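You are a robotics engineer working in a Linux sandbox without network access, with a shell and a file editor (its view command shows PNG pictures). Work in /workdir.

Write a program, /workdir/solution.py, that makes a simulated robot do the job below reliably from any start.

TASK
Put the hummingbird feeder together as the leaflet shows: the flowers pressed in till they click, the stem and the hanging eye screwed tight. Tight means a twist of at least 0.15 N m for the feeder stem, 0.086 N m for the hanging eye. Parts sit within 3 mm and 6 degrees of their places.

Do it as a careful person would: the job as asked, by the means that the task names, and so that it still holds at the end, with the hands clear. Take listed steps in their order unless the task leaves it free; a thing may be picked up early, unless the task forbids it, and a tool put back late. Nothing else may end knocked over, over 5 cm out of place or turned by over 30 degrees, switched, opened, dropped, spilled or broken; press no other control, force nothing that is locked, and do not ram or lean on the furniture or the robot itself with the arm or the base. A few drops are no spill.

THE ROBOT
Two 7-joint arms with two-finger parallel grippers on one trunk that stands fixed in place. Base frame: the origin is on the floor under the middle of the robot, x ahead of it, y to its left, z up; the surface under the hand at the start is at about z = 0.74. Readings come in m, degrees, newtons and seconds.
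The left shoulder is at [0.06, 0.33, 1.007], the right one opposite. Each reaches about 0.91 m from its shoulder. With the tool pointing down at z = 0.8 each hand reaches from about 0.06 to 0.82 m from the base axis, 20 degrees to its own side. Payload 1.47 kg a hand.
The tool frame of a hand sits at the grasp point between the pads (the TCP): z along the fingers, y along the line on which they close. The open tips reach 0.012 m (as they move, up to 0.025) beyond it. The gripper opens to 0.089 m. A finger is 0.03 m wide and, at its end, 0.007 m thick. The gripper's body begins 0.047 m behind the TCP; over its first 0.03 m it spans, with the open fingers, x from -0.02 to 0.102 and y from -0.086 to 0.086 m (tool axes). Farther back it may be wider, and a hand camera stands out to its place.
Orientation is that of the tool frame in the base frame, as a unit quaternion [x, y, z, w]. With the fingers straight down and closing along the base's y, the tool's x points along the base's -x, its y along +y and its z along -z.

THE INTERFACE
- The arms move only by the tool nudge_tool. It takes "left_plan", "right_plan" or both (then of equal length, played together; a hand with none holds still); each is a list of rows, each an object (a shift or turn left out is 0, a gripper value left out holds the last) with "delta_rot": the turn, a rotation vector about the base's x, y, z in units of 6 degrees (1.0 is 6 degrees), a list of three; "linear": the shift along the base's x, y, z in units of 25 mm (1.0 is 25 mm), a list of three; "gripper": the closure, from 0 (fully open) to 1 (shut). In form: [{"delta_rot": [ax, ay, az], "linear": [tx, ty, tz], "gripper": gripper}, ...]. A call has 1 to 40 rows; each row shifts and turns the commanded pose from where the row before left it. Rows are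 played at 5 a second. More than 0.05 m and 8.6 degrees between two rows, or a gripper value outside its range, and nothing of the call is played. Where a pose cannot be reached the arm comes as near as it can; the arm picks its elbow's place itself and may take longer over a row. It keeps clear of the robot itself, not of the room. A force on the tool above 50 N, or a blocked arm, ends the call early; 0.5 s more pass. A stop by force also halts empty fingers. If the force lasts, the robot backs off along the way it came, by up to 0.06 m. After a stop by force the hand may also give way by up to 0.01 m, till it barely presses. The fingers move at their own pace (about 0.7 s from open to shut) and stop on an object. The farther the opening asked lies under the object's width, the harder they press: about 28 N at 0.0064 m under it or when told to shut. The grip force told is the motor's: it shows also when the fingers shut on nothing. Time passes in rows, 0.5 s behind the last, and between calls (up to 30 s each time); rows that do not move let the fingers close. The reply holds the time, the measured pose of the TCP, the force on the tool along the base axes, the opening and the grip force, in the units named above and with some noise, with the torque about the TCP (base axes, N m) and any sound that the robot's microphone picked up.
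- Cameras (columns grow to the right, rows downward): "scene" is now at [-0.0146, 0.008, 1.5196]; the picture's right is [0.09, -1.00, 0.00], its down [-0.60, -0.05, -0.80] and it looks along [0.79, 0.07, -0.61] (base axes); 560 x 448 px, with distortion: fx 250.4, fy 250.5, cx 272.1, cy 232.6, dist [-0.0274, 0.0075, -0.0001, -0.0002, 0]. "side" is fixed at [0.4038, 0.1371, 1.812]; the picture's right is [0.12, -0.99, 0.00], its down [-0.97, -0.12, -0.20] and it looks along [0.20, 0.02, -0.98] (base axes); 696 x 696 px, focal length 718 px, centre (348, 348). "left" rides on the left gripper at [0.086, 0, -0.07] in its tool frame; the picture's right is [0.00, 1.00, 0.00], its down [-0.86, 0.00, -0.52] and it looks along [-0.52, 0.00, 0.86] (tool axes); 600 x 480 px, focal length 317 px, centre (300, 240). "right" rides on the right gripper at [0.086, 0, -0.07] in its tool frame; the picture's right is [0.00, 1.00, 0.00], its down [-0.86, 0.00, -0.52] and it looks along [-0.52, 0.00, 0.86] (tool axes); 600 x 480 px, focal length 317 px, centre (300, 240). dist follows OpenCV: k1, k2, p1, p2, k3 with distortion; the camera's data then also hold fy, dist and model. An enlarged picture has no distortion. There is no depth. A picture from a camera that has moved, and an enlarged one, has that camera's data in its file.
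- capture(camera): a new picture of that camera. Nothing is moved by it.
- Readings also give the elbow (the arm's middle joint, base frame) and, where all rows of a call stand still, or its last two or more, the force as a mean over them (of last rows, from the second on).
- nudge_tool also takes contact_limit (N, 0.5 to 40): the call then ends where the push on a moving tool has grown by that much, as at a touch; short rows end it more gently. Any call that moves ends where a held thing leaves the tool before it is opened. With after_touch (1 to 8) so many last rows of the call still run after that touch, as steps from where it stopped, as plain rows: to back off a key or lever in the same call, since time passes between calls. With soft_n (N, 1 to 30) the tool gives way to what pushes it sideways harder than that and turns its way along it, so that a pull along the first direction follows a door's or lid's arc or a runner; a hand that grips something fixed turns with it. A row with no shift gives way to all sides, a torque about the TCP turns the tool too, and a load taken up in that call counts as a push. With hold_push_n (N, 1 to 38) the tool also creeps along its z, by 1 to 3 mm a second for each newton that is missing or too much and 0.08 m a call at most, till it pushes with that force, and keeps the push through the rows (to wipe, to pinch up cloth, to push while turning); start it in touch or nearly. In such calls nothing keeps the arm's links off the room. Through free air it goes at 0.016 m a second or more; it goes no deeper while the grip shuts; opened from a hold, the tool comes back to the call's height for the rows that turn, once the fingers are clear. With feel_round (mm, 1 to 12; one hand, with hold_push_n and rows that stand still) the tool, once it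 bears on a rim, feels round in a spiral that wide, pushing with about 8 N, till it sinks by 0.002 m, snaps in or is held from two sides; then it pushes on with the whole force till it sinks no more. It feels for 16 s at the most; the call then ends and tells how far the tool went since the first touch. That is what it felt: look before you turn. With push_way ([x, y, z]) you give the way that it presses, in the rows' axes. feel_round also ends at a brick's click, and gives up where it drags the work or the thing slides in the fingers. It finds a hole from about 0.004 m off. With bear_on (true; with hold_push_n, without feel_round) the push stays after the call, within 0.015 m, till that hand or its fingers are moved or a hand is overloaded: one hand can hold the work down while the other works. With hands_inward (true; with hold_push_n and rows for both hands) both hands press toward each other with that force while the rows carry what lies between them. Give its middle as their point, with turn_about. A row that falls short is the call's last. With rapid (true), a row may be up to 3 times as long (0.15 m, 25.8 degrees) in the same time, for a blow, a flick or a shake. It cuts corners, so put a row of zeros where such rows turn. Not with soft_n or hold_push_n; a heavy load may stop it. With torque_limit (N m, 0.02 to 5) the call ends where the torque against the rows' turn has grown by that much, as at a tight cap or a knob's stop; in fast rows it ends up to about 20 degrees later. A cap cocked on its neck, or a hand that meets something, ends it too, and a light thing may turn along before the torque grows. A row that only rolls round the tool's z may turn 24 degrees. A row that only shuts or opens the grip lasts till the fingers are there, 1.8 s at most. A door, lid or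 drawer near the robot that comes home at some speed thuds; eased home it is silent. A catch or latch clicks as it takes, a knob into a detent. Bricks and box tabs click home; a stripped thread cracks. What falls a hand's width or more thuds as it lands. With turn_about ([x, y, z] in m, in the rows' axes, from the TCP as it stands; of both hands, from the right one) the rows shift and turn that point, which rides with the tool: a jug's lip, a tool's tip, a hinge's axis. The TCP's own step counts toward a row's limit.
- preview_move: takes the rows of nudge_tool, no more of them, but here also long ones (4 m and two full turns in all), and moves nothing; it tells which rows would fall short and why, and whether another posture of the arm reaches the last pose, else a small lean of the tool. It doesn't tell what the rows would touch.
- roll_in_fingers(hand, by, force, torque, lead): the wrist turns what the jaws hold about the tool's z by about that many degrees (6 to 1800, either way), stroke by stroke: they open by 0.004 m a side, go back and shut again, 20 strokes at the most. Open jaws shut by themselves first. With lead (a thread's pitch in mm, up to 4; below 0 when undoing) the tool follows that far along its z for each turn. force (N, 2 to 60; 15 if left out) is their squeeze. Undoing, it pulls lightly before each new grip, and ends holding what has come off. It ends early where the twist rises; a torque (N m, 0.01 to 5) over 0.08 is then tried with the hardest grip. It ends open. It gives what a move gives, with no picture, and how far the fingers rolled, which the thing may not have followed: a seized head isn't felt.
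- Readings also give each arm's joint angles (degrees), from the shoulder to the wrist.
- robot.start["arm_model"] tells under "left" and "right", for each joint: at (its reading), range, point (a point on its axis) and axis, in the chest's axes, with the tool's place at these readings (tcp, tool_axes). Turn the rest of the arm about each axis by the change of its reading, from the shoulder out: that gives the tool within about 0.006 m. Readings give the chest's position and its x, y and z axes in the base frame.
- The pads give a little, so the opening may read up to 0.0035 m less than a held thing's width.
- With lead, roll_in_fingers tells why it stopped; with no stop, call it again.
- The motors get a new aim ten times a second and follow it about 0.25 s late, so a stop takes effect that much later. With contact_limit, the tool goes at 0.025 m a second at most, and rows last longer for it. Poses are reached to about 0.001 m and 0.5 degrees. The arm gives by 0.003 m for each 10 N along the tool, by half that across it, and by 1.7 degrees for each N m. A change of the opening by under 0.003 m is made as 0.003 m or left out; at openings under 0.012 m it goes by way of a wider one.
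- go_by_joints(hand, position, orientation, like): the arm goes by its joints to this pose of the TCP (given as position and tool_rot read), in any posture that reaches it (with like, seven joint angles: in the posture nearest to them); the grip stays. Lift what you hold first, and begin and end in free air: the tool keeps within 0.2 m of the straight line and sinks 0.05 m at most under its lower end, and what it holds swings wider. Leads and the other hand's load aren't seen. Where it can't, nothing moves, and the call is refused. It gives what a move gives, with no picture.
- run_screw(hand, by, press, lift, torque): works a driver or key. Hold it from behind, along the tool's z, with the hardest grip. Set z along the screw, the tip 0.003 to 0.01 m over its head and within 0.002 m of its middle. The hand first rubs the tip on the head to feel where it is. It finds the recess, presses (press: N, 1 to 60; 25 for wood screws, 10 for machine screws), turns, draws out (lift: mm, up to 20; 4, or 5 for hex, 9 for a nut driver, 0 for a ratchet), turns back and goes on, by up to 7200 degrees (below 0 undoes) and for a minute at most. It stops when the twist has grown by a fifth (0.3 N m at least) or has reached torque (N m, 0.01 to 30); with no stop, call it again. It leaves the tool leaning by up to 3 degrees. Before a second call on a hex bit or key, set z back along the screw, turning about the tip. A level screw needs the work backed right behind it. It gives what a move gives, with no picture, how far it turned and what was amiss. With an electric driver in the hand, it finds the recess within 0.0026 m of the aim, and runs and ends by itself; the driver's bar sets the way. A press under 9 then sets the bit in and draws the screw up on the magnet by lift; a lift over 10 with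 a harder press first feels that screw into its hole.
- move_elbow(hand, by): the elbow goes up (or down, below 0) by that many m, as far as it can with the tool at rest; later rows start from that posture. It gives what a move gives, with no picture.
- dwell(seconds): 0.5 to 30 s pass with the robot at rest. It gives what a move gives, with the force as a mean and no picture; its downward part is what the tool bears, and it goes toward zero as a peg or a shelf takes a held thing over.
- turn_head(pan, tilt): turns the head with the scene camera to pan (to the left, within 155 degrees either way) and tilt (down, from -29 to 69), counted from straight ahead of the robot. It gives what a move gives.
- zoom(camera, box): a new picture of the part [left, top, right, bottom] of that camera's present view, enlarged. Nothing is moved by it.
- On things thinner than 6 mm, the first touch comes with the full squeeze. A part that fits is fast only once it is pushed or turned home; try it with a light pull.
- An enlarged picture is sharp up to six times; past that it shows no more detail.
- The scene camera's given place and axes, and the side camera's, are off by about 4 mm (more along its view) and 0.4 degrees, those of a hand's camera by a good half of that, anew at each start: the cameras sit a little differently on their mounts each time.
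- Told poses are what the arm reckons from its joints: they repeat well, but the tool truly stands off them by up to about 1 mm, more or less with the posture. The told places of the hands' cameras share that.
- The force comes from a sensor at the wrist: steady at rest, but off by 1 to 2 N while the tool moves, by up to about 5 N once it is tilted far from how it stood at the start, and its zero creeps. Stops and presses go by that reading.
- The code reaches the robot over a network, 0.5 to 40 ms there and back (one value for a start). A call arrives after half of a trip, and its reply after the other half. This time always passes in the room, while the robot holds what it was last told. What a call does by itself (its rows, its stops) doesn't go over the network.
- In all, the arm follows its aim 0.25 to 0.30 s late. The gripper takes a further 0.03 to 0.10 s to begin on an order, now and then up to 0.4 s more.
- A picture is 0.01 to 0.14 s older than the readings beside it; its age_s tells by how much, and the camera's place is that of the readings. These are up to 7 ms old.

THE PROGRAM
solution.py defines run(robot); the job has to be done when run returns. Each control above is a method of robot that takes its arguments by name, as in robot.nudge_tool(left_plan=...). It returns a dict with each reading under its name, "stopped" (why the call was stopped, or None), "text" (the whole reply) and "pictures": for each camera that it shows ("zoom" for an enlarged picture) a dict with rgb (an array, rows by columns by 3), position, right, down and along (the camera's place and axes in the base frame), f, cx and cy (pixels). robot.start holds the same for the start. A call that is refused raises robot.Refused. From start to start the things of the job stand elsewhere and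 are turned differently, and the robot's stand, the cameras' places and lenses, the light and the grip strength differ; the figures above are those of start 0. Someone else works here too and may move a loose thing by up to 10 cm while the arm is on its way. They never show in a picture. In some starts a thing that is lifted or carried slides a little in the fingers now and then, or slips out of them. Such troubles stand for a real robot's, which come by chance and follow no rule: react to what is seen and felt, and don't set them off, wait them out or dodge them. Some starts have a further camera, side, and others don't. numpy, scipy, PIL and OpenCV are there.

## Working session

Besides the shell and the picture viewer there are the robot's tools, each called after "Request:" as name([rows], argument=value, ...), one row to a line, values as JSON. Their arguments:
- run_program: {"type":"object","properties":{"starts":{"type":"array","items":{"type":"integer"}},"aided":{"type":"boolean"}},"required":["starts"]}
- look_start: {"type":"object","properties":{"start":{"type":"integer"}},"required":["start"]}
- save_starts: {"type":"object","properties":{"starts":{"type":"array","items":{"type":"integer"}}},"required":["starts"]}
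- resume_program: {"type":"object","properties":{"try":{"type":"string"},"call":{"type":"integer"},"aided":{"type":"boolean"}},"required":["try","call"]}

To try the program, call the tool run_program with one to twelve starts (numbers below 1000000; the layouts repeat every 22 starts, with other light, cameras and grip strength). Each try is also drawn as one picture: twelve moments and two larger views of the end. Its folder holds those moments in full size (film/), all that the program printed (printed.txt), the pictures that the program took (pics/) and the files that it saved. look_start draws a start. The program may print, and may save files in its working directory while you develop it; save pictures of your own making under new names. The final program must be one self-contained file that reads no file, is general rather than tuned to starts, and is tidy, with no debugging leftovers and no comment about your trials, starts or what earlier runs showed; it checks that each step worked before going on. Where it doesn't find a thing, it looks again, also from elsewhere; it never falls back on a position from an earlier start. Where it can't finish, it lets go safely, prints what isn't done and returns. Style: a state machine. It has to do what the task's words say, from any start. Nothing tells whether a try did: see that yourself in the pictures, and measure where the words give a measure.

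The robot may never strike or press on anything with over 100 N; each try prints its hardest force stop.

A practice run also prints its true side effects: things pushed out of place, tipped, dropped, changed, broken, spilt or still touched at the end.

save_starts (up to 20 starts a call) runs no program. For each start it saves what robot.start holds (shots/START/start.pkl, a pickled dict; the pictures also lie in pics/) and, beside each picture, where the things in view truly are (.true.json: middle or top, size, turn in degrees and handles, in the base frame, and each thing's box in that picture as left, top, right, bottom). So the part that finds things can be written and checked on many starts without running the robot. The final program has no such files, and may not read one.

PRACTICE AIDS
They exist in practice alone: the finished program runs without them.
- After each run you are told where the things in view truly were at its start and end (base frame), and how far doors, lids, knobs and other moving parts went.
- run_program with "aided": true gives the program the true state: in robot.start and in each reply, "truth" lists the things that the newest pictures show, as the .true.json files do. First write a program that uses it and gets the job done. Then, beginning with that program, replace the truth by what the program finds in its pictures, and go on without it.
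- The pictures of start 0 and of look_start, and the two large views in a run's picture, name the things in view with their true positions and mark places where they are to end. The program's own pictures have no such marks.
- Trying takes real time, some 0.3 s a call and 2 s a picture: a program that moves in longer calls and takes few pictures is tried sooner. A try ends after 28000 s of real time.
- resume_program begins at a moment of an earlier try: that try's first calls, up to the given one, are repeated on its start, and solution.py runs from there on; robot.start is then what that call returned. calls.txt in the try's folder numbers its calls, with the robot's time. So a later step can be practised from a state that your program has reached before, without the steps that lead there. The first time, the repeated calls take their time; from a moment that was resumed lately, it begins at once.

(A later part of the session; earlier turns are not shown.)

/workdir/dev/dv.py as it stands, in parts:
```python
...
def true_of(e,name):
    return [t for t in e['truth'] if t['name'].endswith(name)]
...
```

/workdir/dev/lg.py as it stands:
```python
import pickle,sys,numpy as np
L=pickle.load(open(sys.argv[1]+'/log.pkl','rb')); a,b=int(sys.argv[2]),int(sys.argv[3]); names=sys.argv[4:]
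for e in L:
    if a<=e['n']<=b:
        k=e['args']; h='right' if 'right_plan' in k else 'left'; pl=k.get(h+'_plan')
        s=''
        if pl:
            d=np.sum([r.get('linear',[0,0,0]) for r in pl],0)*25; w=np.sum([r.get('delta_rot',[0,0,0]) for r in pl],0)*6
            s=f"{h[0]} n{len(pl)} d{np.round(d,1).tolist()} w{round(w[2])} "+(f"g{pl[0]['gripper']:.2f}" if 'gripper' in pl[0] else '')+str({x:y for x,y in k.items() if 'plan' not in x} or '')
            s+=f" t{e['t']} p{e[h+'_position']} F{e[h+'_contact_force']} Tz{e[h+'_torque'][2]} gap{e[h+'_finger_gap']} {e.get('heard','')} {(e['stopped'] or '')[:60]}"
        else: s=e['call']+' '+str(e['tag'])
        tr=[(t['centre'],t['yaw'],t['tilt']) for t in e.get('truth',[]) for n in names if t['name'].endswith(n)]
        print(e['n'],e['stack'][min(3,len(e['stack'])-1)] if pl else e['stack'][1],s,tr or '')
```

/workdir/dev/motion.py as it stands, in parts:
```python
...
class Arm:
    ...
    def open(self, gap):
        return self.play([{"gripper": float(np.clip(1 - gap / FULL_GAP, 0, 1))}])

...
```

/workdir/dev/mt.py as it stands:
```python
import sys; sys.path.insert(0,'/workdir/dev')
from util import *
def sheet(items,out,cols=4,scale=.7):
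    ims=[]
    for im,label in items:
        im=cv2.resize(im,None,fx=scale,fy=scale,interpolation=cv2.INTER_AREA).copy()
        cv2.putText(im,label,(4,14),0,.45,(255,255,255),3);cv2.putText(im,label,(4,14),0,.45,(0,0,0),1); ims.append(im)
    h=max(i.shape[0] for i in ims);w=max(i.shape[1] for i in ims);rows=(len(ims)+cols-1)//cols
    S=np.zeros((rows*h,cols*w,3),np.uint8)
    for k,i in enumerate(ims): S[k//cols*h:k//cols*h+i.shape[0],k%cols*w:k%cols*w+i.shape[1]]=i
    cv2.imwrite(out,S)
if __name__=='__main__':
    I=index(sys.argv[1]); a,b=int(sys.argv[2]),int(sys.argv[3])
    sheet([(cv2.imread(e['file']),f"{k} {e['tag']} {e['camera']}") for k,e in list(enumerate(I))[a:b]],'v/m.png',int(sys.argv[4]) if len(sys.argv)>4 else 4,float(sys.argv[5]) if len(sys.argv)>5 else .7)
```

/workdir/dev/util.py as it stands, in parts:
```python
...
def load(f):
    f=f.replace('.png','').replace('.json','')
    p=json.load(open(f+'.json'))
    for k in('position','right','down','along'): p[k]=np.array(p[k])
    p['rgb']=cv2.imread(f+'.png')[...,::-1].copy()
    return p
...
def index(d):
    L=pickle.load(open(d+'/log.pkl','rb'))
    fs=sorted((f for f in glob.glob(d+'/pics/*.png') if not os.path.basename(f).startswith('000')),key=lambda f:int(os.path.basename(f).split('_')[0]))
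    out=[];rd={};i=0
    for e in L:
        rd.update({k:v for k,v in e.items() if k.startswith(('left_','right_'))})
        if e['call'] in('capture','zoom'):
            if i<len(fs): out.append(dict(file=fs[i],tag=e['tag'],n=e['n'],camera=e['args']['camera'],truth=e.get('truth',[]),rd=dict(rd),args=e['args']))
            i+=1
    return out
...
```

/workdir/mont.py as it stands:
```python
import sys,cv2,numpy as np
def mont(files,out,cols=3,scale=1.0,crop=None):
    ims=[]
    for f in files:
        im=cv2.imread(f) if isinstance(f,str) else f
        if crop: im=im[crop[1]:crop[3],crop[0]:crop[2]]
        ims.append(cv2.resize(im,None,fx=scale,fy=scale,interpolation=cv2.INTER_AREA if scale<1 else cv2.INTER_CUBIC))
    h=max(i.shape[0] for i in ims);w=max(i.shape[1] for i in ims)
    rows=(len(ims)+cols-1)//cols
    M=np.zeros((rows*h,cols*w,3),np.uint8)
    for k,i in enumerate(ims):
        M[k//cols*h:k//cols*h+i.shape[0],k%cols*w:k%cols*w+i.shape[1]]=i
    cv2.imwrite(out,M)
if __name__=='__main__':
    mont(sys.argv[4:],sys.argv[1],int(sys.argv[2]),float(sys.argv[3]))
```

```bash
cd /workdir; cat > dev/t15.py <<'E'
from dv import *
I=index('runs/021_start0')
for k,e in enumerate(I): print(k,e['n'],e['tag'],e['camera'],e['file'][-14:],e['rd'].get(e['camera']+'_finger_gap'),[(t['centre'],t['tilt']) for t in true_of(e,'seal')])
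E
python dev/t15.py | head -40; grep -v '^ *$' runs/021_start0/printed.txt | sed -n 120,260p | cut -c1-150
```

```text
0 2 None scene s/397_zoom.png None [([0.705, -0.142, 0.744], 0)]
1 4 SURVEY scene /399_scene.png None [([0.705, -0.142, 0.744], 0)]
2 5 SURVEY scene s/401_zoom.png None [([0.705, -0.142, 0.744], 0)]
3 9 APPROACH right s/402_zoom.png 0.034 [([0.705, -0.142, 0.744], 0)]
4 19 GRIP right s/406_zoom.png 0.0152 [([0.754, -0.12, 0.744], 0)]
5 24 SURVEY scene s/416_zoom.png None [([0.754, -0.12, 0.744], 0)]
6 25 SURVEY scene s/422_zoom.png None [([0.754, -0.12, 0.744], 0)]
7 28 LOCATE left s/423_zoom.png 0.0884 [([0.754, -0.12, 0.744], 0)]
8 30 SURVEY scene s/426_zoom.png None [([0.754, -0.12, 0.744], 0)]
9 31 SURVEY scene s/428_zoom.png None [([0.754, -0.12, 0.744], 0)]
10 35 APPROACH right s/429_zoom.png 0.034 [([0.754, -0.12, 0.744], 0)]
11 45 GRIP right s/433_zoom.png 0.0184 [([0.754, -0.119, 0.744], 0)]
12 48 SET_DOWN right s/443_zoom.png 0.0184 [([0.546, 0.056, 0.764], 1)]
13 55 SURVEY scene s/447_zoom.png None [([0.547, 0.056, 0.744], 0)]
14 56 SURVEY scene s/454_zoom.png None [([0.547, 0.056, 0.744], 0)]
15 60 APPROACH left s/455_zoom.png 0.0344 [([0.547, 0.056, 0.744], 0)]
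16 73 GRIP left s/459_zoom.png 0.018 [([0.547, 0.055, 0.744], 0)]
17 76 AIM left s/473_zoom.png 0.018 [([0.65, 0.137, 0.923], 1)]
18 142 INSERT left s/476_zoom.png 0.0196 [([0.649, 0.137, 0.925], 26)]
19 203 INSERT left s/544_zoom.png 0.0184 [([0.655, 0.133, 0.923], 18)]
20 210 SURVEY scene s/607_zoom.png None [([0.55, 0.058, 0.744], 0)]
21 211 SURVEY scene s/615_zoom.png None [([0.55, 0.058, 0.744], 0)]
22 214 LOCATE left s/616_zoom.png 0.0888 [([0.55, 0.058, 0.744], 0)]
23 216 SURVEY scene s/619_zoom.png None [([0.55, 0.058, 0.744], 0)]
24 217 SURVEY scene s/621_zoom.png None [([0.55, 0.058, 0.744], 0)]
25 221 APPROACH left s/622_zoom.png 0.034 [([0.55, 0.058, 0.744], 0)]
26 230 GRIP left s/626_zoom.png 0.0172 [([0.55, 0.058, 0.744], 0)]
27 233 AIM left s/635_zoom.png 0.0172 [([0.64, 0.139, 0.923], 0)]
28 287 INSERT left s/639_zoom.png 0.0184 [([0.642, 0.138, 0.926], 10)]
29 296 SURVEY scene s/694_zoom.png None [([0.551, 0.058, 0.744], 0)]
30 297 SURVEY scene s/703_zoom.png None [([0.551, 0.058, 0.744], 0)]
31 300 LOCATE left s/704_zoom.png 0.0888 [([0.551, 0.058, 0.744], 0)]
32 302 SURVEY scene s/708_zoom.png None [([0.551, 0.058, 0.744], 0)]
33 303 SURVEY scene s/710_zoom.png None [([0.551, 0.058, 0.744], 0)]
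34 307 APPROACH left s/711_zoom.png 0.0344 [([0.551, 0.058, 0.744], 0)]
35 310 GRIP left s/715_zoom.png 0.018 [([0.552, 0.057, 0.744], 0)]
36 313 AIM left s/718_zoom.png 0.018 [([0.641, 0.139, 0.923], 0)]
37 366 INSERT left s/721_zoom.png 0.0196 [([0.641, 0.139, 0.925], 3)]
38 450 INSERT left s/775_zoom.png 0.0184 [([0.643, 0.138, 0.923], 67)]
39 457 SURVEY scene s/861_zoom.png None [([0.551, 0.056, 0.744], 0)]
LOCATE n=297 t=865
     feeder [0.6532 0.1348 0.7400] 15.9 vs[1.2 -0.2 -0.0 tilt 0/0]
     head offset [-0.003 -0.003 0.000]
SURVEY n=300 t=871
     stock 2 0.814 ([0.5481 0.1103 0.7800] [0.5569 0.1811 0.7980] [0.5943 0.0484 0.7980])
CHOOSE n=303 t=875
     move seal left <[0.5519 0.0569 0.7670] y-149 l0> <[0.6532 0.1348 0.9130] y-18 l0> True
APPROACH n=304 t=875
     look [-0.80 -0.06 0.00] 0.752 vs[0.1 -1.2 -0.0 tilt 0/0]
GRIP n=307 t=883
     gap 0.018 [11.50] [-0.100 -0.100 0.000]
     gripped [0.03 -0.68 26.30] 0.697 vs[-0.4 -1.1 -0.0 tilt 0/0]
     bias [-2.00 0.08 2.17]
AIM n=311 t=888
     held [-1.17 0.67 0.00] 0.824
     held is vs[-0.2 -0.6 0.5 tilt 0/0]
     target [-0.25 -0.09 0.00] 0.946
INSERT n=313 t=894
gap 0.018 11.8
     peck 0 0 [0.82 0.68] 18.6 [-0.38 -0.13 -0.20] 18.3 [-0.00 -0.32 -0.10]
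     peck 0.800 0 [0.59 -0.23] 17.3 [-0.63 0.00 -0.10] 0.196 [-0.25 -0.19 0.10]
     peck -0.800 0 [-0.54 0.34] 0.196 [-0.06 -0.13 0.70]
     peck 0 0.800 [0.03 0.84] 0.296 [-0.41 0.29 0.60]
     peck 0 -0.800 [0.21 -0.67] 17.2 [-0.19 0.25 0.10] -0.404 [-0.22 0.03 0.40]
     peck 1.600 0 [1.13 -0.27] 17.8 [-0.54 0.03 0.50] 17.6 [-0.57 0.13 0.10]
     peck -1.600 0 [-0.93 -0.10] -0.404 [-0.09 -0.03 0.40]
     peck 0 1.600 [0.47 1.10] 17.8 [-0.25 -0.19 0.50] 17.7 [-0.54 0.03 0.30]
     peck 0 -1.600 [0.17 -1.84] 18.2 [-0.60 0.54 -0.20] 18.1 [-0.63 0.32 -0.30]
     held [-0.98 -0.01 0.00] 0.277
     slid [-0.87 0.09 -6.60] [0.9944 -0.0313 0.9195] 0.422
     held is vs[2.8 -0.8 -3.4 tilt 85/3]
     target [0.29 -0.18 0.00] 0.982
gap 0.0192 27.5
     peck 0 0 [0.88 -0.11] 26.2 [0.51 0.06 1.10] 26.2 [-0.25 0.13 1.70]
     peck 0.800 0 [1.90 0.33] 26.1 [0.5375 -0.0337 0.9000] 26.1 [0.03 0.22 1.20]
     peck -0.800 0 [-0.41 0.30] 26.0 [0.92 -0.22 1.10] 26.0 [-0.06 -0.13 1.50]
     peck 0 0.800 [0.92 1.06] 25.9 [1.04 0.03 1.20] 25.9 [0.13 -0.06 1.50]
     peck 0 -0.800 [0.72 -0.90] 26.1 [1.11 0.15 1.30] 26.1 [0.57 0.19 1.20]
     peck 1.600 0 [3.76 0.41] 24.6 [0.16 -0.16 0.40] 23.2 [0.13 -0.06 0.40]
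     peck -1.600 0 [-0.03 0.11] 24.6 [1.17 -0.04 0.90] 24.6 [0.76 0.25 1.60]
     peck 0 1.600 [-0.24 2.99] 24.8 [1.80 -1.30 1.90] 24.8 [0.53 -0.98 2.40]
     peck 0 -1.600 [0.66 -0.71] 24.6 [0.63 0.31 1.30] 24.5 [0.6325 -0.0024 1.0000]
     held [0.11 -0.21 1.47] 0.333
     slid [-0.31 -0.12 -0.79] [-0.01 0.03 0.22] 0.455
     held is vs[-1.9 0.6 7.5 tilt 12/67]
     target [0.000 0.000 0.000] 0.000
Setback in INSERT: the place for the seal is not where it was
RECOVER n=450 t=1048
SET_DOWN n=450 t=1048
     set down [3.06 0.80 9.50]
SURVEY n=455 t=1063
     stock 2 0.796 ([0.5483 0.1087 0.7780] [0.5549 0.1813 0.7980] [0.5908 0.0493 0.7980])
LOCATE n=458 t=1069
     feeder [0.6513 0.1354 0.7400] 16.9 vs[1.3 0.4 -0.0 tilt 0/0]
     head offset [-0.002 -0.002 0.000]
SURVEY n=461 t=1075
     stock 2 0.824 ([0.5472 0.1092 0.7800] [0.5549 0.1813 0.7980] [0.5907 0.0497 0.7980])
CHOOSE n=464 t=1079
     move seal right <[0.5425 0.0481 0.7683] y38 l56> <[0.5335 0.2606 0.7683] y21 l56> False
APPROACH n=465 t=1079
     look [-1.27 -0.88 -0.00] 0.950 vs[-0.1 -1.2 -0.0 tilt 0/0]
GRIP n=468 t=1086
     gap 0.018 [7.80] [1.00 -0.10 1.70]
     gripped [-16.69 0.71 26.64] 0.419 vs[-0.4 -1.2 -0.0 tilt 0/1]
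     bias [-2.46 -0.06 2.17]
SET_DOWN n=477 t=1095
     held [0.24 -0.24 0.36] 0.411
     slid [0.38 -0.23 0.44] [-0.022 -0.015 -0.032] 0.489
     held is vs[-0.6 -1.5 -0.9 tilt 2/1]
     set down [0.06 0.32 -0.46]
SURVEY n=484 t=1105
     stock 2 0.819 ([0.5471 0.1087 0.7800] [0.5550 0.1816 0.7980] [0.5912 0.0495 0.7980])
CHOOSE n=487 t=1110
     move seal left <[0.5463 0.2666 0.7670] y-7 l0> <[0.6513 0.1354 0.9130] y-18 l0> True
APPROACH n=488 t=1110
     look [-0.38 0.32 0.00] 0.842 vs[-0.1 -0.1 -0.0 tilt 0/0]
GRIP n=491 t=1116
     gap 0.018 [12.00] [-0.10 -0.20 0.00]
     gripped [-0.92 -0.15 27.00] 0.752 vs[-0.6 0.2 -0.0 tilt 0/0]
     bias [-1.60 0.04 1.74]
AIM n=503 t=1127
     held [0.007 -0.074 0.000] 0.866
     held is vs[0.1 -0.2 -0.0 tilt 0/0]
     target [-0.29 -0.32 0.00] 0.875
INSERT n=505 t=1131
gap 0.018 12.2
     peck 0 0 [-0.09 -0.29] 17.7 [-0.19 -0.06 0.10] -0.300 [0.2837 -0.2225 0.8000]
     peck 0.800 0 [0.70 0.19] 18.7 [-0.54 -0.28 0.00] 18.5 [0.03 -0.41 0.30]
     peck -0.800 0 [-0.25 -0.13] 17.5 [-0.32 0.00 0.10] -0.200 [-0.38 -0.13 0.70]
     peck 0 0.800 [-0.81 0.63] 17.8 [-0.13 0.06 0.30] -0.200 [-0.73 -0.35 0.70]
     peck 0 -0.800 [-0.22 -0.85] 18.1 [-0.44 -0.25 -0.10] 18.1 [-0.51 -0.06 0.10]
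     peck 1.600 0 [1.52 -0.39] 18.9 [-0.60 -0.09 0.10] 18.8 [-0.63 0.00 0.10]
     peck -1.600 0 [-1.41 0.23] -0.300 [-0.22 0.03 0.50]
     peck 0 1.600 [0.45 0.95] 18.3 [-0.16 -0.16 0.20] 18.3 [-0.44 -0.25 0.20]
     peck 0 -1.600 [-0.41 -1.55] 18.4 [-0.13 0.06 0.40] 18.3 [-0.32 0.00 0.40]
     held [-0.01 0.10 0.00] 0.208
     slid [9.87 0.02 -9.18] [-1.0004 0.0128 0.9236] 0.464
     held is vs[5.4 -1.8 -1.2 tilt 86/1]
     target [0.59 -0.35 0.00] 0.857
gap 0.02 27.8
Setback in INSERT: the left hand fell short of its aim
RECOVER n=565 t=1204
SET_DOWN n=565 t=1204
     set down [8.17 -1.24 8.93]
SURVEY n=570 t=1214
     stock 2 0.820 ([0.5477 0.1075 0.7800] [0.5555 0.1810 0.7980] [0.5917 0.0494 0.7980])
LOCATE n=573 t=1218
     feeder [0.6519 0.1350 0.7400] 15.9 vs[0.9 -0.0 -0.0 tilt 0/0]
     head offset [-0.003 -0.002 0.000]
SURVEY n=576 t=1223
     stock 2 0.802 ([0.5473 0.1079 0.7800] [0.5553 0.1808 0.7980] [0.5923 0.0486 0.7980])
CHOOSE n=579 t=1228
     move seal left <[0.5429 0.2668 0.7670] y-7 l0> <[0.6519 0.1350 0.9130] y-18 l0> True
APPROACH n=580 t=1228
     look [1.86 0.16 0.00] 0.802 vs[-0.2 -0.0 -0.0 tilt 0/0]
GRIP n=583 t=1233
     gap 0.018 [10.50] [-0.30 0.00 0.00]
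     gripped [-1.20 -0.04 26.80] 0.723 vs[-0.6 0.3 -0.0 tilt 0/1]
     bias [-0.8104 0.0237 0.8805]
AIM n=597 t=1246
     held [0.10 0.06 -0.00] 0.842
     held is vs[-0.9 0.1 -0.2 tilt 0/0]
     target [-0.60 -0.17 0.00] 0.946
INSERT n=599 t=1250
gap 0.0184 10.2
     peck 0 0 [-0.37 -0.27] 17.7 [-0.22 -0.28 0.30] -0.099 [-0.35 0.10 0.20]
     peck 0.800 0 [1.12 -0.31] 18.6 [-0.85 0.03 0.20] 18.6 [-0.38 -0.13 0.20]
     peck -0.800 0 [-0.46 -0.30] -0.099 [-0.41 -0.03 0.60]
     peck 0 0.800 [0.21 0.86] 18.1 [-0.35 -0.22 0.40] 18.1 [-0.73 -0.03 0.40]
     peck 0 -0.800 [-0.08 -0.50] 17.8 [-0.57 0.13 0.10] -0.199 [-0.4425 0.0648 1.0000]
     peck 1.600 0 [1.75 0.00] 19.1 [-0.79 -0.16 0.10] 19.0 [-0.66 -0.22 0.20]
     peck -1.600 0 [-1.28 -0.05] -0.199 [-0.32 0.00 0.50]
     peck 0 1.600 [0.37 1.34] 18.7 [-0.44 -0.25 0.20] 18.5 [-0.48 -0.47 0.50]
     peck 0 -1.600 [-0.40 -1.44] 18.5 [-0.63 0.00 0.40] 18.4 [-0.92 0.22 0.50]
     held [-0.04 -0.30 0.00] 0.257
     slid [4.28 -0.39 -4.39] [-0.072 -0.003 0.003] 0.465
     held is vs[3.4 -0.6 3.4 tilt 4/1]
     target [0.46 0.09 0.00] 0.911
gap 0.02 27.8
     peck 0 0 [0.04 -0.25] 24.1 [-0.25 0.44 1.10] 24.1 [-0.51 -0.06 0.70]
     peck 0.800 0 [1.24 0.25] 22.4 [-0.16 -0.16 -0.10] 4.2 [0.22 -0.35 0.60]
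```

```bash
cd /workdir; ls runs/021_start0/pics/*.png | sort -t/ -k4 -n | head -5; cat > dev/t15.py <<'E'
from dv import *
fs=sorted(glob.glob('runs/021_start0/pics/*.png'),key=lambda f:int(os.path.basename(f).split('_')[0]))
print([os.path.basename(f) for f in fs])
E
python dev/t15.py; python - <<'E'
import pickle
L=pickle.load(open('/workdir/runs/021_start0/log.pkl','rb'))
print([(e['n'],e['call'],e['tag']) for e in L if e['call'] in('zoom','capture')])
E
```

```text
runs/021_start0/pics/397_zoom.png
runs/021_start0/pics/399_scene.png
runs/021_start0/pics/401_zoom.png
runs/021_start0/pics/402_zoom.png
runs/021_start0/pics/406_zoom.png
['397_zoom.png', '399_scene.png', '401_zoom.png', '402_zoom.png', '406_zoom.png', '416_zoom.png', '422_zoom.png', '423_zoom.png', '426_zoom.png', '428_zoom.png', '429_zoom.png', '433_zoom.png', '443_zoom.png', '447_zoom.png', '454_zoom.png', '455_zoom.png', '459_zoom.png', '473_zoom.png', '476_zoom.png', '544_zoom.png', '607_zoom.png', '615_zoom.png', '616_zoom.png', '619_zoom.png', '621_zoom.png', '622_zoom.png', '626_zoom.png', '635_zoom.png', '639_zoom.png', '694_zoom.png', '703_zoom.png', '704_zoom.png', '708_zoom.png', '710_zoom.png', '711_zoom.png', '715_zoom.png', '718_zoom.png', '721_zoom.png', '775_zoom.png', '861_zoom.png', '868_zoom.png', '869_zoom.png', '873_zoom.png', '875_zoom.png', '876_zoom.png', '880_zoom.png', '888_zoom.png', '891_zoom.png', '898_zoom.png', '899_zoom.png', '903_zoom.png', '914_zoom.png', '917_zoom.png', '977_zoom.png', '986_zoom.png', '987_zoom.png', '990_zoom.png', '992_zoom.png', '993_zoom.png', '997_zoom.png', '1010_zoom.png', '1013_zoom.png', '1068_zoom.png', '1137_zoom.png']
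[(2, 'capture', None), (4, 'zoom', 'SURVEY'), (5, 'zoom', 'SURVEY'), (9, 'zoom', 'APPROACH'), (19, 'zoom', 'GRIP'), (24, 'zoom', 'SURVEY'), (25, 'zoom', 'SURVEY'), (28, 'zoom', 'LOCATE'), (30, 'zoom', 'SURVEY'), (31, 'zoom', 'SURVEY'), (35, 'zoom', 'APPROACH'), (45, 'zoom', 'GRIP'), (48, 'zoom', 'SET_DOWN'), (55, 'zoom', 'SURVEY'), (56, 'zoom', 'SURVEY'), (60, 'zoom', 'APPROACH'), (73, 'zoom', 'GRIP'), (76, 'zoom', 'AIM'), (142, 'zoom', 'INSERT'), (203, 'zoom', 'INSERT'), (210, 'zoom', 'SURVEY'), (211, 'zoom', 'SURVEY'), (214, 'zoom', 'LOCATE'), (216, 'zoom', 'SURVEY'), (217, 'zoom', 'SURVEY'), (221, 'zoom', 'APPROACH'), (230, 'zoom', 'GRIP'), (233, 'zoom', 'AIM'), (287, 'zoom', 'INSERT'), (296, 'zoom', 'SURVEY'), (297, 'zoom', 'SURVEY'), (300, 'zoom', 'LOCATE'), (302, 'zoom', 'SURVEY'), (303, 'zoom', 'SURVEY'), (307, 'zoom', 'APPROACH'), (310, 'zoom', 'GRIP'), (313, 'zoom', 'AIM'), (366, 'zoom', 'INSERT'), (450, 'zoom', 'INSERT'), (457, 'zoom', 'SURVEY'), (458, 'zoom', 'SURVEY'), (461, 'zoom', 'LOCATE'), (463, 'zoom', 'SURVEY'), (464, 'zoom', 'SURVEY'), (468, 'zoom', 'APPROACH'), (476, 'zoom', 'GRIP'), (479, 'zoom', 'SET_DOWN'), (486, 'zoom', 'SURVEY'), (487, 'zoom', 'SURVEY'), (491, 'zoom', 'APPROACH'), (502, 'zoom', 'GRIP'), (505, 'zoom', 'AIM'), (563, 'zoom', 'INSERT'), (572, 'zoom', 'SURVEY'), (573, 'zoom', 'SURVEY'), (576, 'zoom', 'LOCATE'), (578, 'zoom', 'SURVEY'), (579, 'zoom', 'SURVEY'), (583, 'zoom', 'APPROACH'), (596, 'zoom', 'GRIP'), (599, 'zoom', 'AIM'), (653, 'zoom', 'INSERT'), (720, 'zoom', 'INSERT')]
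```

```bash
cd /workdir; python - <<'E'
s=open('dev/util.py').read()
s=s.replace("    out=[];rd={};i=0\n","    out=[];rd={};i=max(0,len(fs)-sum(e['call'] in('capture','zoom') for e in L))\n")
open('dev/util.py','w').write(s)
E
cat > dev/t15.py <<'E'
from dv import *
I={e['n']:e for e in index('runs/021_start0')}
sheet([((255*(cv2.imread(I[n]['file'])/255.)**.6).astype(np.uint8),f"{n} {I[n]['tag']} gap {I[n]['rd']['left_finger_gap']} tilt {true_of(I[n],'seal')[0]['tilt']}") for n in (73,76,230,233,313,366,505,563,653)],'v/m.png',3,.8)
E
python dev/t15.py
```

```text
(no output)
```

View /workdir/v/m.png

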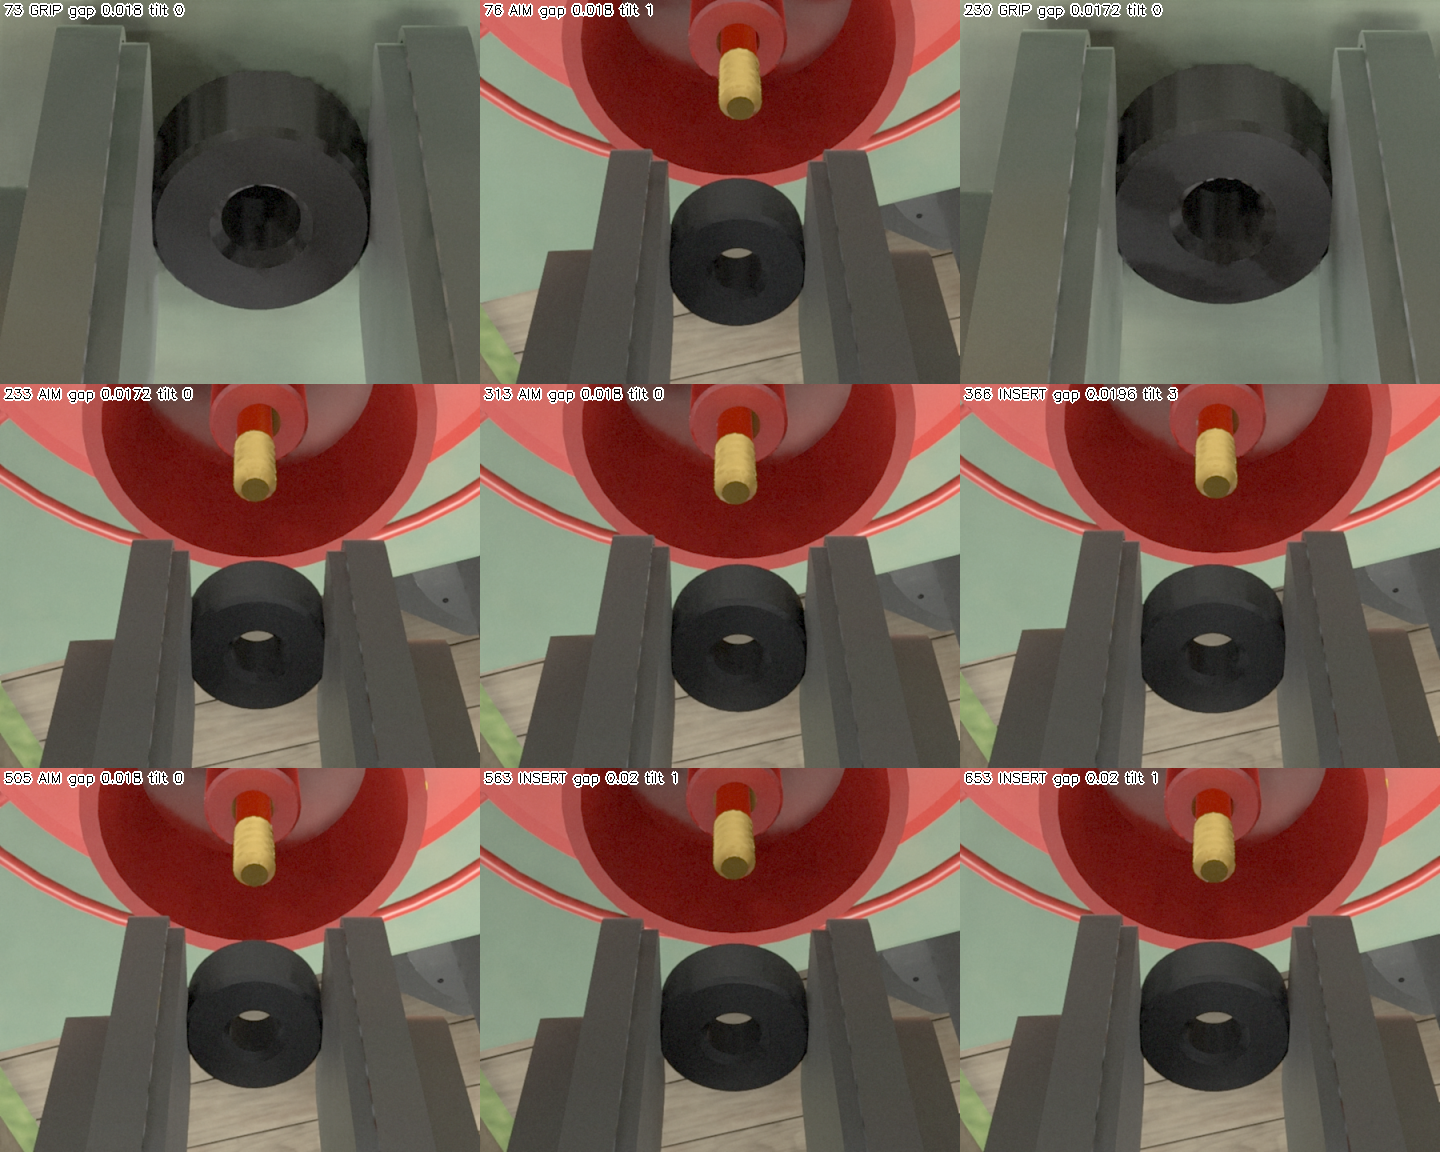

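```bash
cd /workdir; cat > dev/t16.py <<'E'
import pickle,glob,sys,numpy as np
for f in sorted(glob.glob('runs/*/log.pkl')):
    if len(sys.argv)>1 and f[5:8]<sys.argv[1]: continue
    try: L=pickle.load(open(f,'rb'))
    except Exception as x: print(f,x); continue
    print(f[5:-8],len(L),'t',L[-1].get('t') if L else None)
    for i,e in enumerate(L):
        s=e.get('stopped') or ''
        if 'left the tool' in s or 'thud' in str(e.get('heard','')):
            h='right' if 'right_plan' in e['args'] else 'left'
            print('    n',e.get('n'),'t',e['t'],e.get('tag'),e.get('stack',[''])[1:5],h,e.get(h+'_position'),'gap',L[i-1].get(h+'_finger_gap'),e.get('heard'),s[:50])
E
python dev/t16.py
```

```text
012_start0 363 t None
012_start1 332 t None
    n 39 t 68.5 None ['play', 'follow', 'travel', 'fit'] left [0.6327, 0.4328, 0.8603] gap None None stopped in row 5 (left hand): the held thing left 
012_start6 281 t None
012_start8 270 t None
013_start12 130 t None
013_start16 125 t None
013_start2 123 t None
013_start3 419 t None
013_start4 407 t None
013_start5 138 t None
013_start7 414 t None
013_start9 164 t None
    n 156 t 203.0 None ['play', 'follow', 'travel', 'fit'] left [0.6433, 0.0166, 0.8398] gap None None stopped in row 12 (left hand): the held thing left
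014_start22 18 t None
014_start23 18 t None
014_start28 18 t None
014_start30 18 t None
014_start32 18 t None
014_start33 18 t None
014_start35 18 t None
014_start36 18 t None
014_start37 18 t None
014_start39 18 t None
014_start41 18 t None
014_start43 18 t None
016_start0 62 t 119.9
016_start1 62 t 113.6
017_start0 276 t 372.2
017_start1 346 t 537.1
018_start0 191 t 286.2
018_start1 200 t 287.6
019_start0 325 t 468.5
019_start1 318 t 478.0
    n 152 t 200.4 AIM ['play', 'follow', 'travel', 'aim'] left [0.6314, 0.0437, 0.8753] gap 0.0296 None stopped in row 13 (left hand): the held thing left
020_start0 625 t 908.4
020_start6 477 t 644.2
021_start0 720 t None
```

```bash
cd /workdir; for r in 016_start1 017_start1 018_start1 015_start1 019_start1 020_start6 020_start0; do echo == $r; grep -E "slid|Setback|Not done" runs/$r/printed.txt | cut -c1-140 | head -12; done; python dev/lg.py runs/012_start1 34 42 2>/dev/null | cut -c1-200; python dev/lg.py runs/019_start1 145 156 flower | cut -c1-330
```

```text
== 016_start1
Setback in LOCATE: the basin's post is not where it was
Setback in LOCATE: the basin's post is not where it was
Setback in LOCATE: the basin's post is not where it was
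Setback in LOCATE: the basin's post is not where it was
Setback in LOCATE: the basin's post is not where it was
Setback in LOCATE: the basin's post is not where it was
Setback in LOCATE: the basin's post is not where it was
Setback in LOCATE: the basin's post is not where it was
Setback in LOCATE: the basin's post is not where it was
Setback in LOCATE: the basin's post is not where it was
Setback in LOCATE: the basin's post is not where it was
Not done: cover, flower, flower, flower, flower, flower, flower, stem, ant moat, seal, hanging eye
== 017_start1
     slid [0.6762 0.6480 0.7376] [0.002 -0.004 0.000] 0.644
Setback in AIM: the place for the flower is not where it was
Setback in AIM: the place for the flower is not where it was
     slid [-0.07 0.23 -1.06] [-0.010 -0.004 0.000] 0.735
Setback in AIM: the place for the flower is not where it was
Setback in AIM: the place for the flower is not where it was
     slid [-0.39 0.33 -0.42] [-0.006 -0.004 -0.000] 0.833
Setback in AIM: the place for the flower is not where it was
Setback in AIM: the place for the flower is not where it was
Setback in AIM: the place for the flower is not where it was
Setback in AIM: the place for the flower is not where it was
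Setback in AIM: the place for the flower is not where it was
== 018_start1
Setback in RELEASE: the left hand fell short of its aim
Setback in RELEASE: the left hand fell short of its aim
Setback in RELEASE: the left hand fell short of its aim
Setback in RELEASE: the left hand fell short of its aim
Setback in RELEASE: the left hand fell short of its aim
Not done: flower, flower, flower, flower, flower, flower, stem, ant moat, seal, hanging eye
== 015_start1
{'at': [53.34, -26.33, -17.38, 120.79, -7.64, 84.59, -141.77], 'range': [[-175.0, 175.0], [-116.0, 118.0], [-175.0, 175.0], [-3.0, 181.0], [
== 019_start1
     slid [-7.05 0.42 -0.29] [-0.050 0.005 0.001] 0.839
Setback in AIM: stopped in row 13 (left hand): the held thing left the tool; the commanded pose is now the measured one
     slid [-0.18 0.43 -0.78] [-0.031 -0.009 -0.004] 0.800
Setback in CHOOSE: there is no way to take the flower
Setback in CHOOSE: there is no way to take the flower
Setback in CHOOSE: there is no way to take the flower
Setback in CHOOSE: there is no way to take the flower
Setback in CHOOSE: there is no way to take the flower
Not done: flower, stem, ant moat, seal, hanging eye
== 020_start6
     slid [0.48 0.30 0.37] [-0.001 0.002 0.000] 0.855
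Setback in GRIP: the seal is not between the fingers
Setback in GRIP: the seal is not between the fingers
Setback in GRIP: the seal is not between the fingers
Setback in GRIP: the seal is not between the fingers
Setback in GRIP: the seal is not between the fingers
Not done: seal, hanging eye
== 020_start0
     slid [-1.29 -0.07 0.28] [-0.004 0.001 0.000] 0.784
     slid [0.04 -0.90 -0.29] [-0.011 -0.003 -0.001] 0.701
     slid [-0.15 -0.81 -0.92] [-0.012 0.000 -0.002] 0.646
     slid [-0.59 -0.49 -0.11] [0.003 -0.002 0.000] 0.762
Setback in GRIP: the seal is not between the fingers
     slid [-1.90 0.64 1.01] [-0.024 -0.004 0.000] 0.882
     slid [-0.47 0.07 -3.46] [0.27 0.00 0.03] 0.539
Setback in CHECK: the seal is not in its seat
Setback in APPROACH: the seal is not as it was seen
Setback in APPROACH: the seal is not as it was seen
Setback in APPROACH: the seal is not as it was seen
Not done: seal, hanging eye
34 shot zoom pre cover 
35 pick l n4 d[-0.6, -0.8, -30.2] w0  t64.5 p[0.6329, 0.4327, 0.7839] F[0.0, -0.1, -0.3] Tz0.0 gap0.0441   
36 pick l n4 d[0.1, 0.3, -4.2] w0 {'contact_limit': 4} t65.8 p[0.6327, 0.4323, 0.7797] F[0.2, -0.1, -0.2] Tz0.0 gap0.0441   
37 pick l n1 d[0, 0, 0] w0 g1.00 t67.0 p[0.633, 0.4326, 0.7799] F[-0.1, 0.0, 0.1] Tz-0.03 gap0.0299   
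38 shot zoom gripped cover 
39 travel l n21 d[18.9, -265.9, 83.0] w0  t68.5 p[0.6327, 0.4328, 0.8603] F[0.6, 0.0, -0.5] Tz0.0 gap0.0  stopped in row 5 (left hand): the held thing left the tool;  
40 go l n1 d[0, 0, 0] w0 g0.78 t69.4 p[0.6325, 0.4328, 0.8606] F[0.2, -0.2, -0.3] Tz-0.01 gap0.02   
41 go l n3 d[0.0, 0.0, 50.0] w0  t70.6 p[0.6328, 0.4325, 0.9106] F[0.1, -0.1, -0.6] Tz-0.01 gap0.02   
42 shot zoom setback 
145 look zoom APPROACH [([0.706, 0.178, 0.785], -8.0, 0), ([0.596, 0.156, 0.785], -26.0, 0), ([0.609, -0.11, 0.757], -87.0, 0), ([0.688, 0.124, 0.785], -93.0, 0), ([0.67, -0.043, 0.757], -87.0, 0), ([0.673, -0.107, 0.757], -87.0, 0)]
146 settle l n2 d[-0.4, -1.6, 0.0] w0  t192.2 p[0.6091, -0.1089, 0.809] F[0.5, -0.3, -0.2] Tz-0.01 gap0.0444   [([0.706, 0.178, 0.785], -8.0, 0), ([0.596, 0.156, 0.785], -26.0, 0), ([0.609, -0.11, 0.757], -87.0, 0), ([0.688, 0.124, 0.785], -93.0, 0), ([0.67, -0.043, 0.757], -87.0, 0), ([0.673, -0.107, 0.757], -87.0, 0)]
147 settle l n2 d[-0.6, -0.7, 0.1] w0  t193.1 p[0.6082, -0.1099, 0.8089] F[0.7, -0.4, -0.3] Tz0.0 gap0.0444   [([0.706, 0.178, 0.785], -8.0, 0), ([0.596, 0.156, 0.785], -26.0, 0), ([0.609, -0.11, 0.757], -87.0, 0), ([0.688, 0.124, 0.785], -93.0, 0), ([0.67, -0.043, 0.757], -87.0, 0), ([0.673, -0.107, 0.757], -87.0, 0)]
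148 close_on l n7 d[0.0, 0.0, -23.8] w0 {'contact_limit': 4} t195.1 p[0.6081, -0.1102, 0.7851] F[0.6, -0.4, 0.0] Tz0.0 gap0.0444   [([0.706, 0.178, 0.785], -8.0, 0), ([0.596, 0.156, 0.785], -26.0, 0), ([0.609, -0.11, 0.757], -87.0, 0), ([0.688, 0.124, 0.785], -93.0, 0), ([0.67, -0.043, 0.757], -87.0, 0), ([0.673, -0.107, 0.757],
149 close_on l n1 d[0, 0, 0] w0 g1.00 t196.0 p[0.6081, -0.1102, 0.7852] F[0.5, -0.4, 0.1] Tz0.0 gap0.0296   [([0.706, 0.178, 0.785], -8.0, 0), ([0.596, 0.156, 0.785], -26.0, 0), ([0.609, -0.11, 0.757], -87.0, 0), ([0.688, 0.124, 0.785], -93.0, 0), ([0.67, -0.043, 0.757], -87.0, 0), ([0.673, -0.107, 0.757], -87.0, 0)]
150 look zoom GRIP [([0.706, 0.178, 0.785], -8.0, 0), ([0.596, 0.156, 0.785], -26.0, 0), ([0.609, -0.11, 0.757], -87.0, 0), ([0.688, 0.124, 0.785], -93.0, 0), ([0.67, -0.043, 0.757], -87.0, 0), ([0.673, -0.107, 0.757], -87.0, 0)]
151 grip l n3 d[0.0, 0.0, 20.0] w0  t197.3 p[0.6084, -0.1103, 0.8054] F[0.5, -0.4, -0.3] Tz-0.01 gap0.0296   [([0.706, 0.178, 0.785], -8.0, 0), ([0.596, 0.156, 0.785], -26.0, 0), ([0.609, -0.11, 0.777], -87.0, 0), ([0.688, 0.124, 0.785], -93.0, 0), ([0.67, -0.043, 0.757], -87.0, 0), ([0.673, -0.107, 0.757], -87.0, 0)]
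152 travel l n25 d[54.4, 345.3, 33.8] w-32  t200.4 p[0.6314, 0.0437, 0.8753] F[0.7, -0.1, -0.2] Tz0.01 gap0.0  stopped in row 13 (left hand): the held thing left the tool; [([0.706, 0.178, 0.785], -8.0, 0), ([0.596, 0.156, 0.785], -26.0, 0), ([0.593, 0.062, 0.751], -176.0, 180), ([0.688, 0.124, 0.785], -93.0, 0), ([0.67, -0.043,
153 open_and_rise l n1 d[0, 0, 0] w0 g0.56 t201.6 p[0.6317, 0.0442, 0.8754] F[0.3, -0.3, -0.4] Tz-0.01 gap0.0389   [([0.706, 0.178, 0.785], -8.0, 0), ([0.596, 0.156, 0.785], -26.0, 0), ([0.593, 0.062, 0.751], -176.0, 180), ([0.688, 0.124, 0.785], -93.0, 0), ([0.67, -0.043, 0.757], -87.0, 0), ([0.673, -0.107, 0.757], -87.0, 0)]
154 open_and_rise l n2 d[0.0, 0.0, 10.0] w0  t202.5 p[0.6315, 0.0436, 0.8852] F[0.4, -0.6, -0.1] Tz-0.01 gap0.0389   [([0.706, 0.178, 0.785], -8.0, 0), ([0.596, 0.156, 0.785], -26.0, 0), ([0.593, 0.062, 0.751], -176.0, 180), ([0.688, 0.124, 0.785], -93.0, 0), ([0.67, -0.043, 0.757], -87.0, 0), ([0.673, -0.107, 0.757], -87.0, 0)]
155 open_and_rise l n3 d[0.2, 0.6, 17.6] w0  t203.7 p[0.6313, 0.0446, 0.9031] F[0.3, -0.6, -0.2] Tz-0.01 gap0.0389   [([0.706, 0.178, 0.785], -8.0, 0), ([0.596, 0.156, 0.785], -26.0, 0), ([0.593, 0.062, 0.751], -176.0, 180), ([0.688, 0.124, 0.785], -93.0, 0), ([0.67, -0.043, 0.757], -87.0, 0), ([0.673, -0.107, 0.757], -87.0, 0)]
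156 travel l n20 d[-271.3, 575.4, 66.9] w83  t208.2 p[0.3599, 0.6203, 0.9699] F[0.4, -0.5, 0.0] Tz-0.01 gap0.0389   [([0.706, 0.178, 0.785], -8.0, 0), ([0.596, 0.156, 0.785], -26.0, 0), ([0.593, 0.062, 0.751], -176.0, 180), ([0.688, 0.124, 0.785], -93.0, 0), ([0.67, -0.043, 0.757], -87.0, 0), ([0.673, -0.107, 0.757], -87.0, 0)]
```

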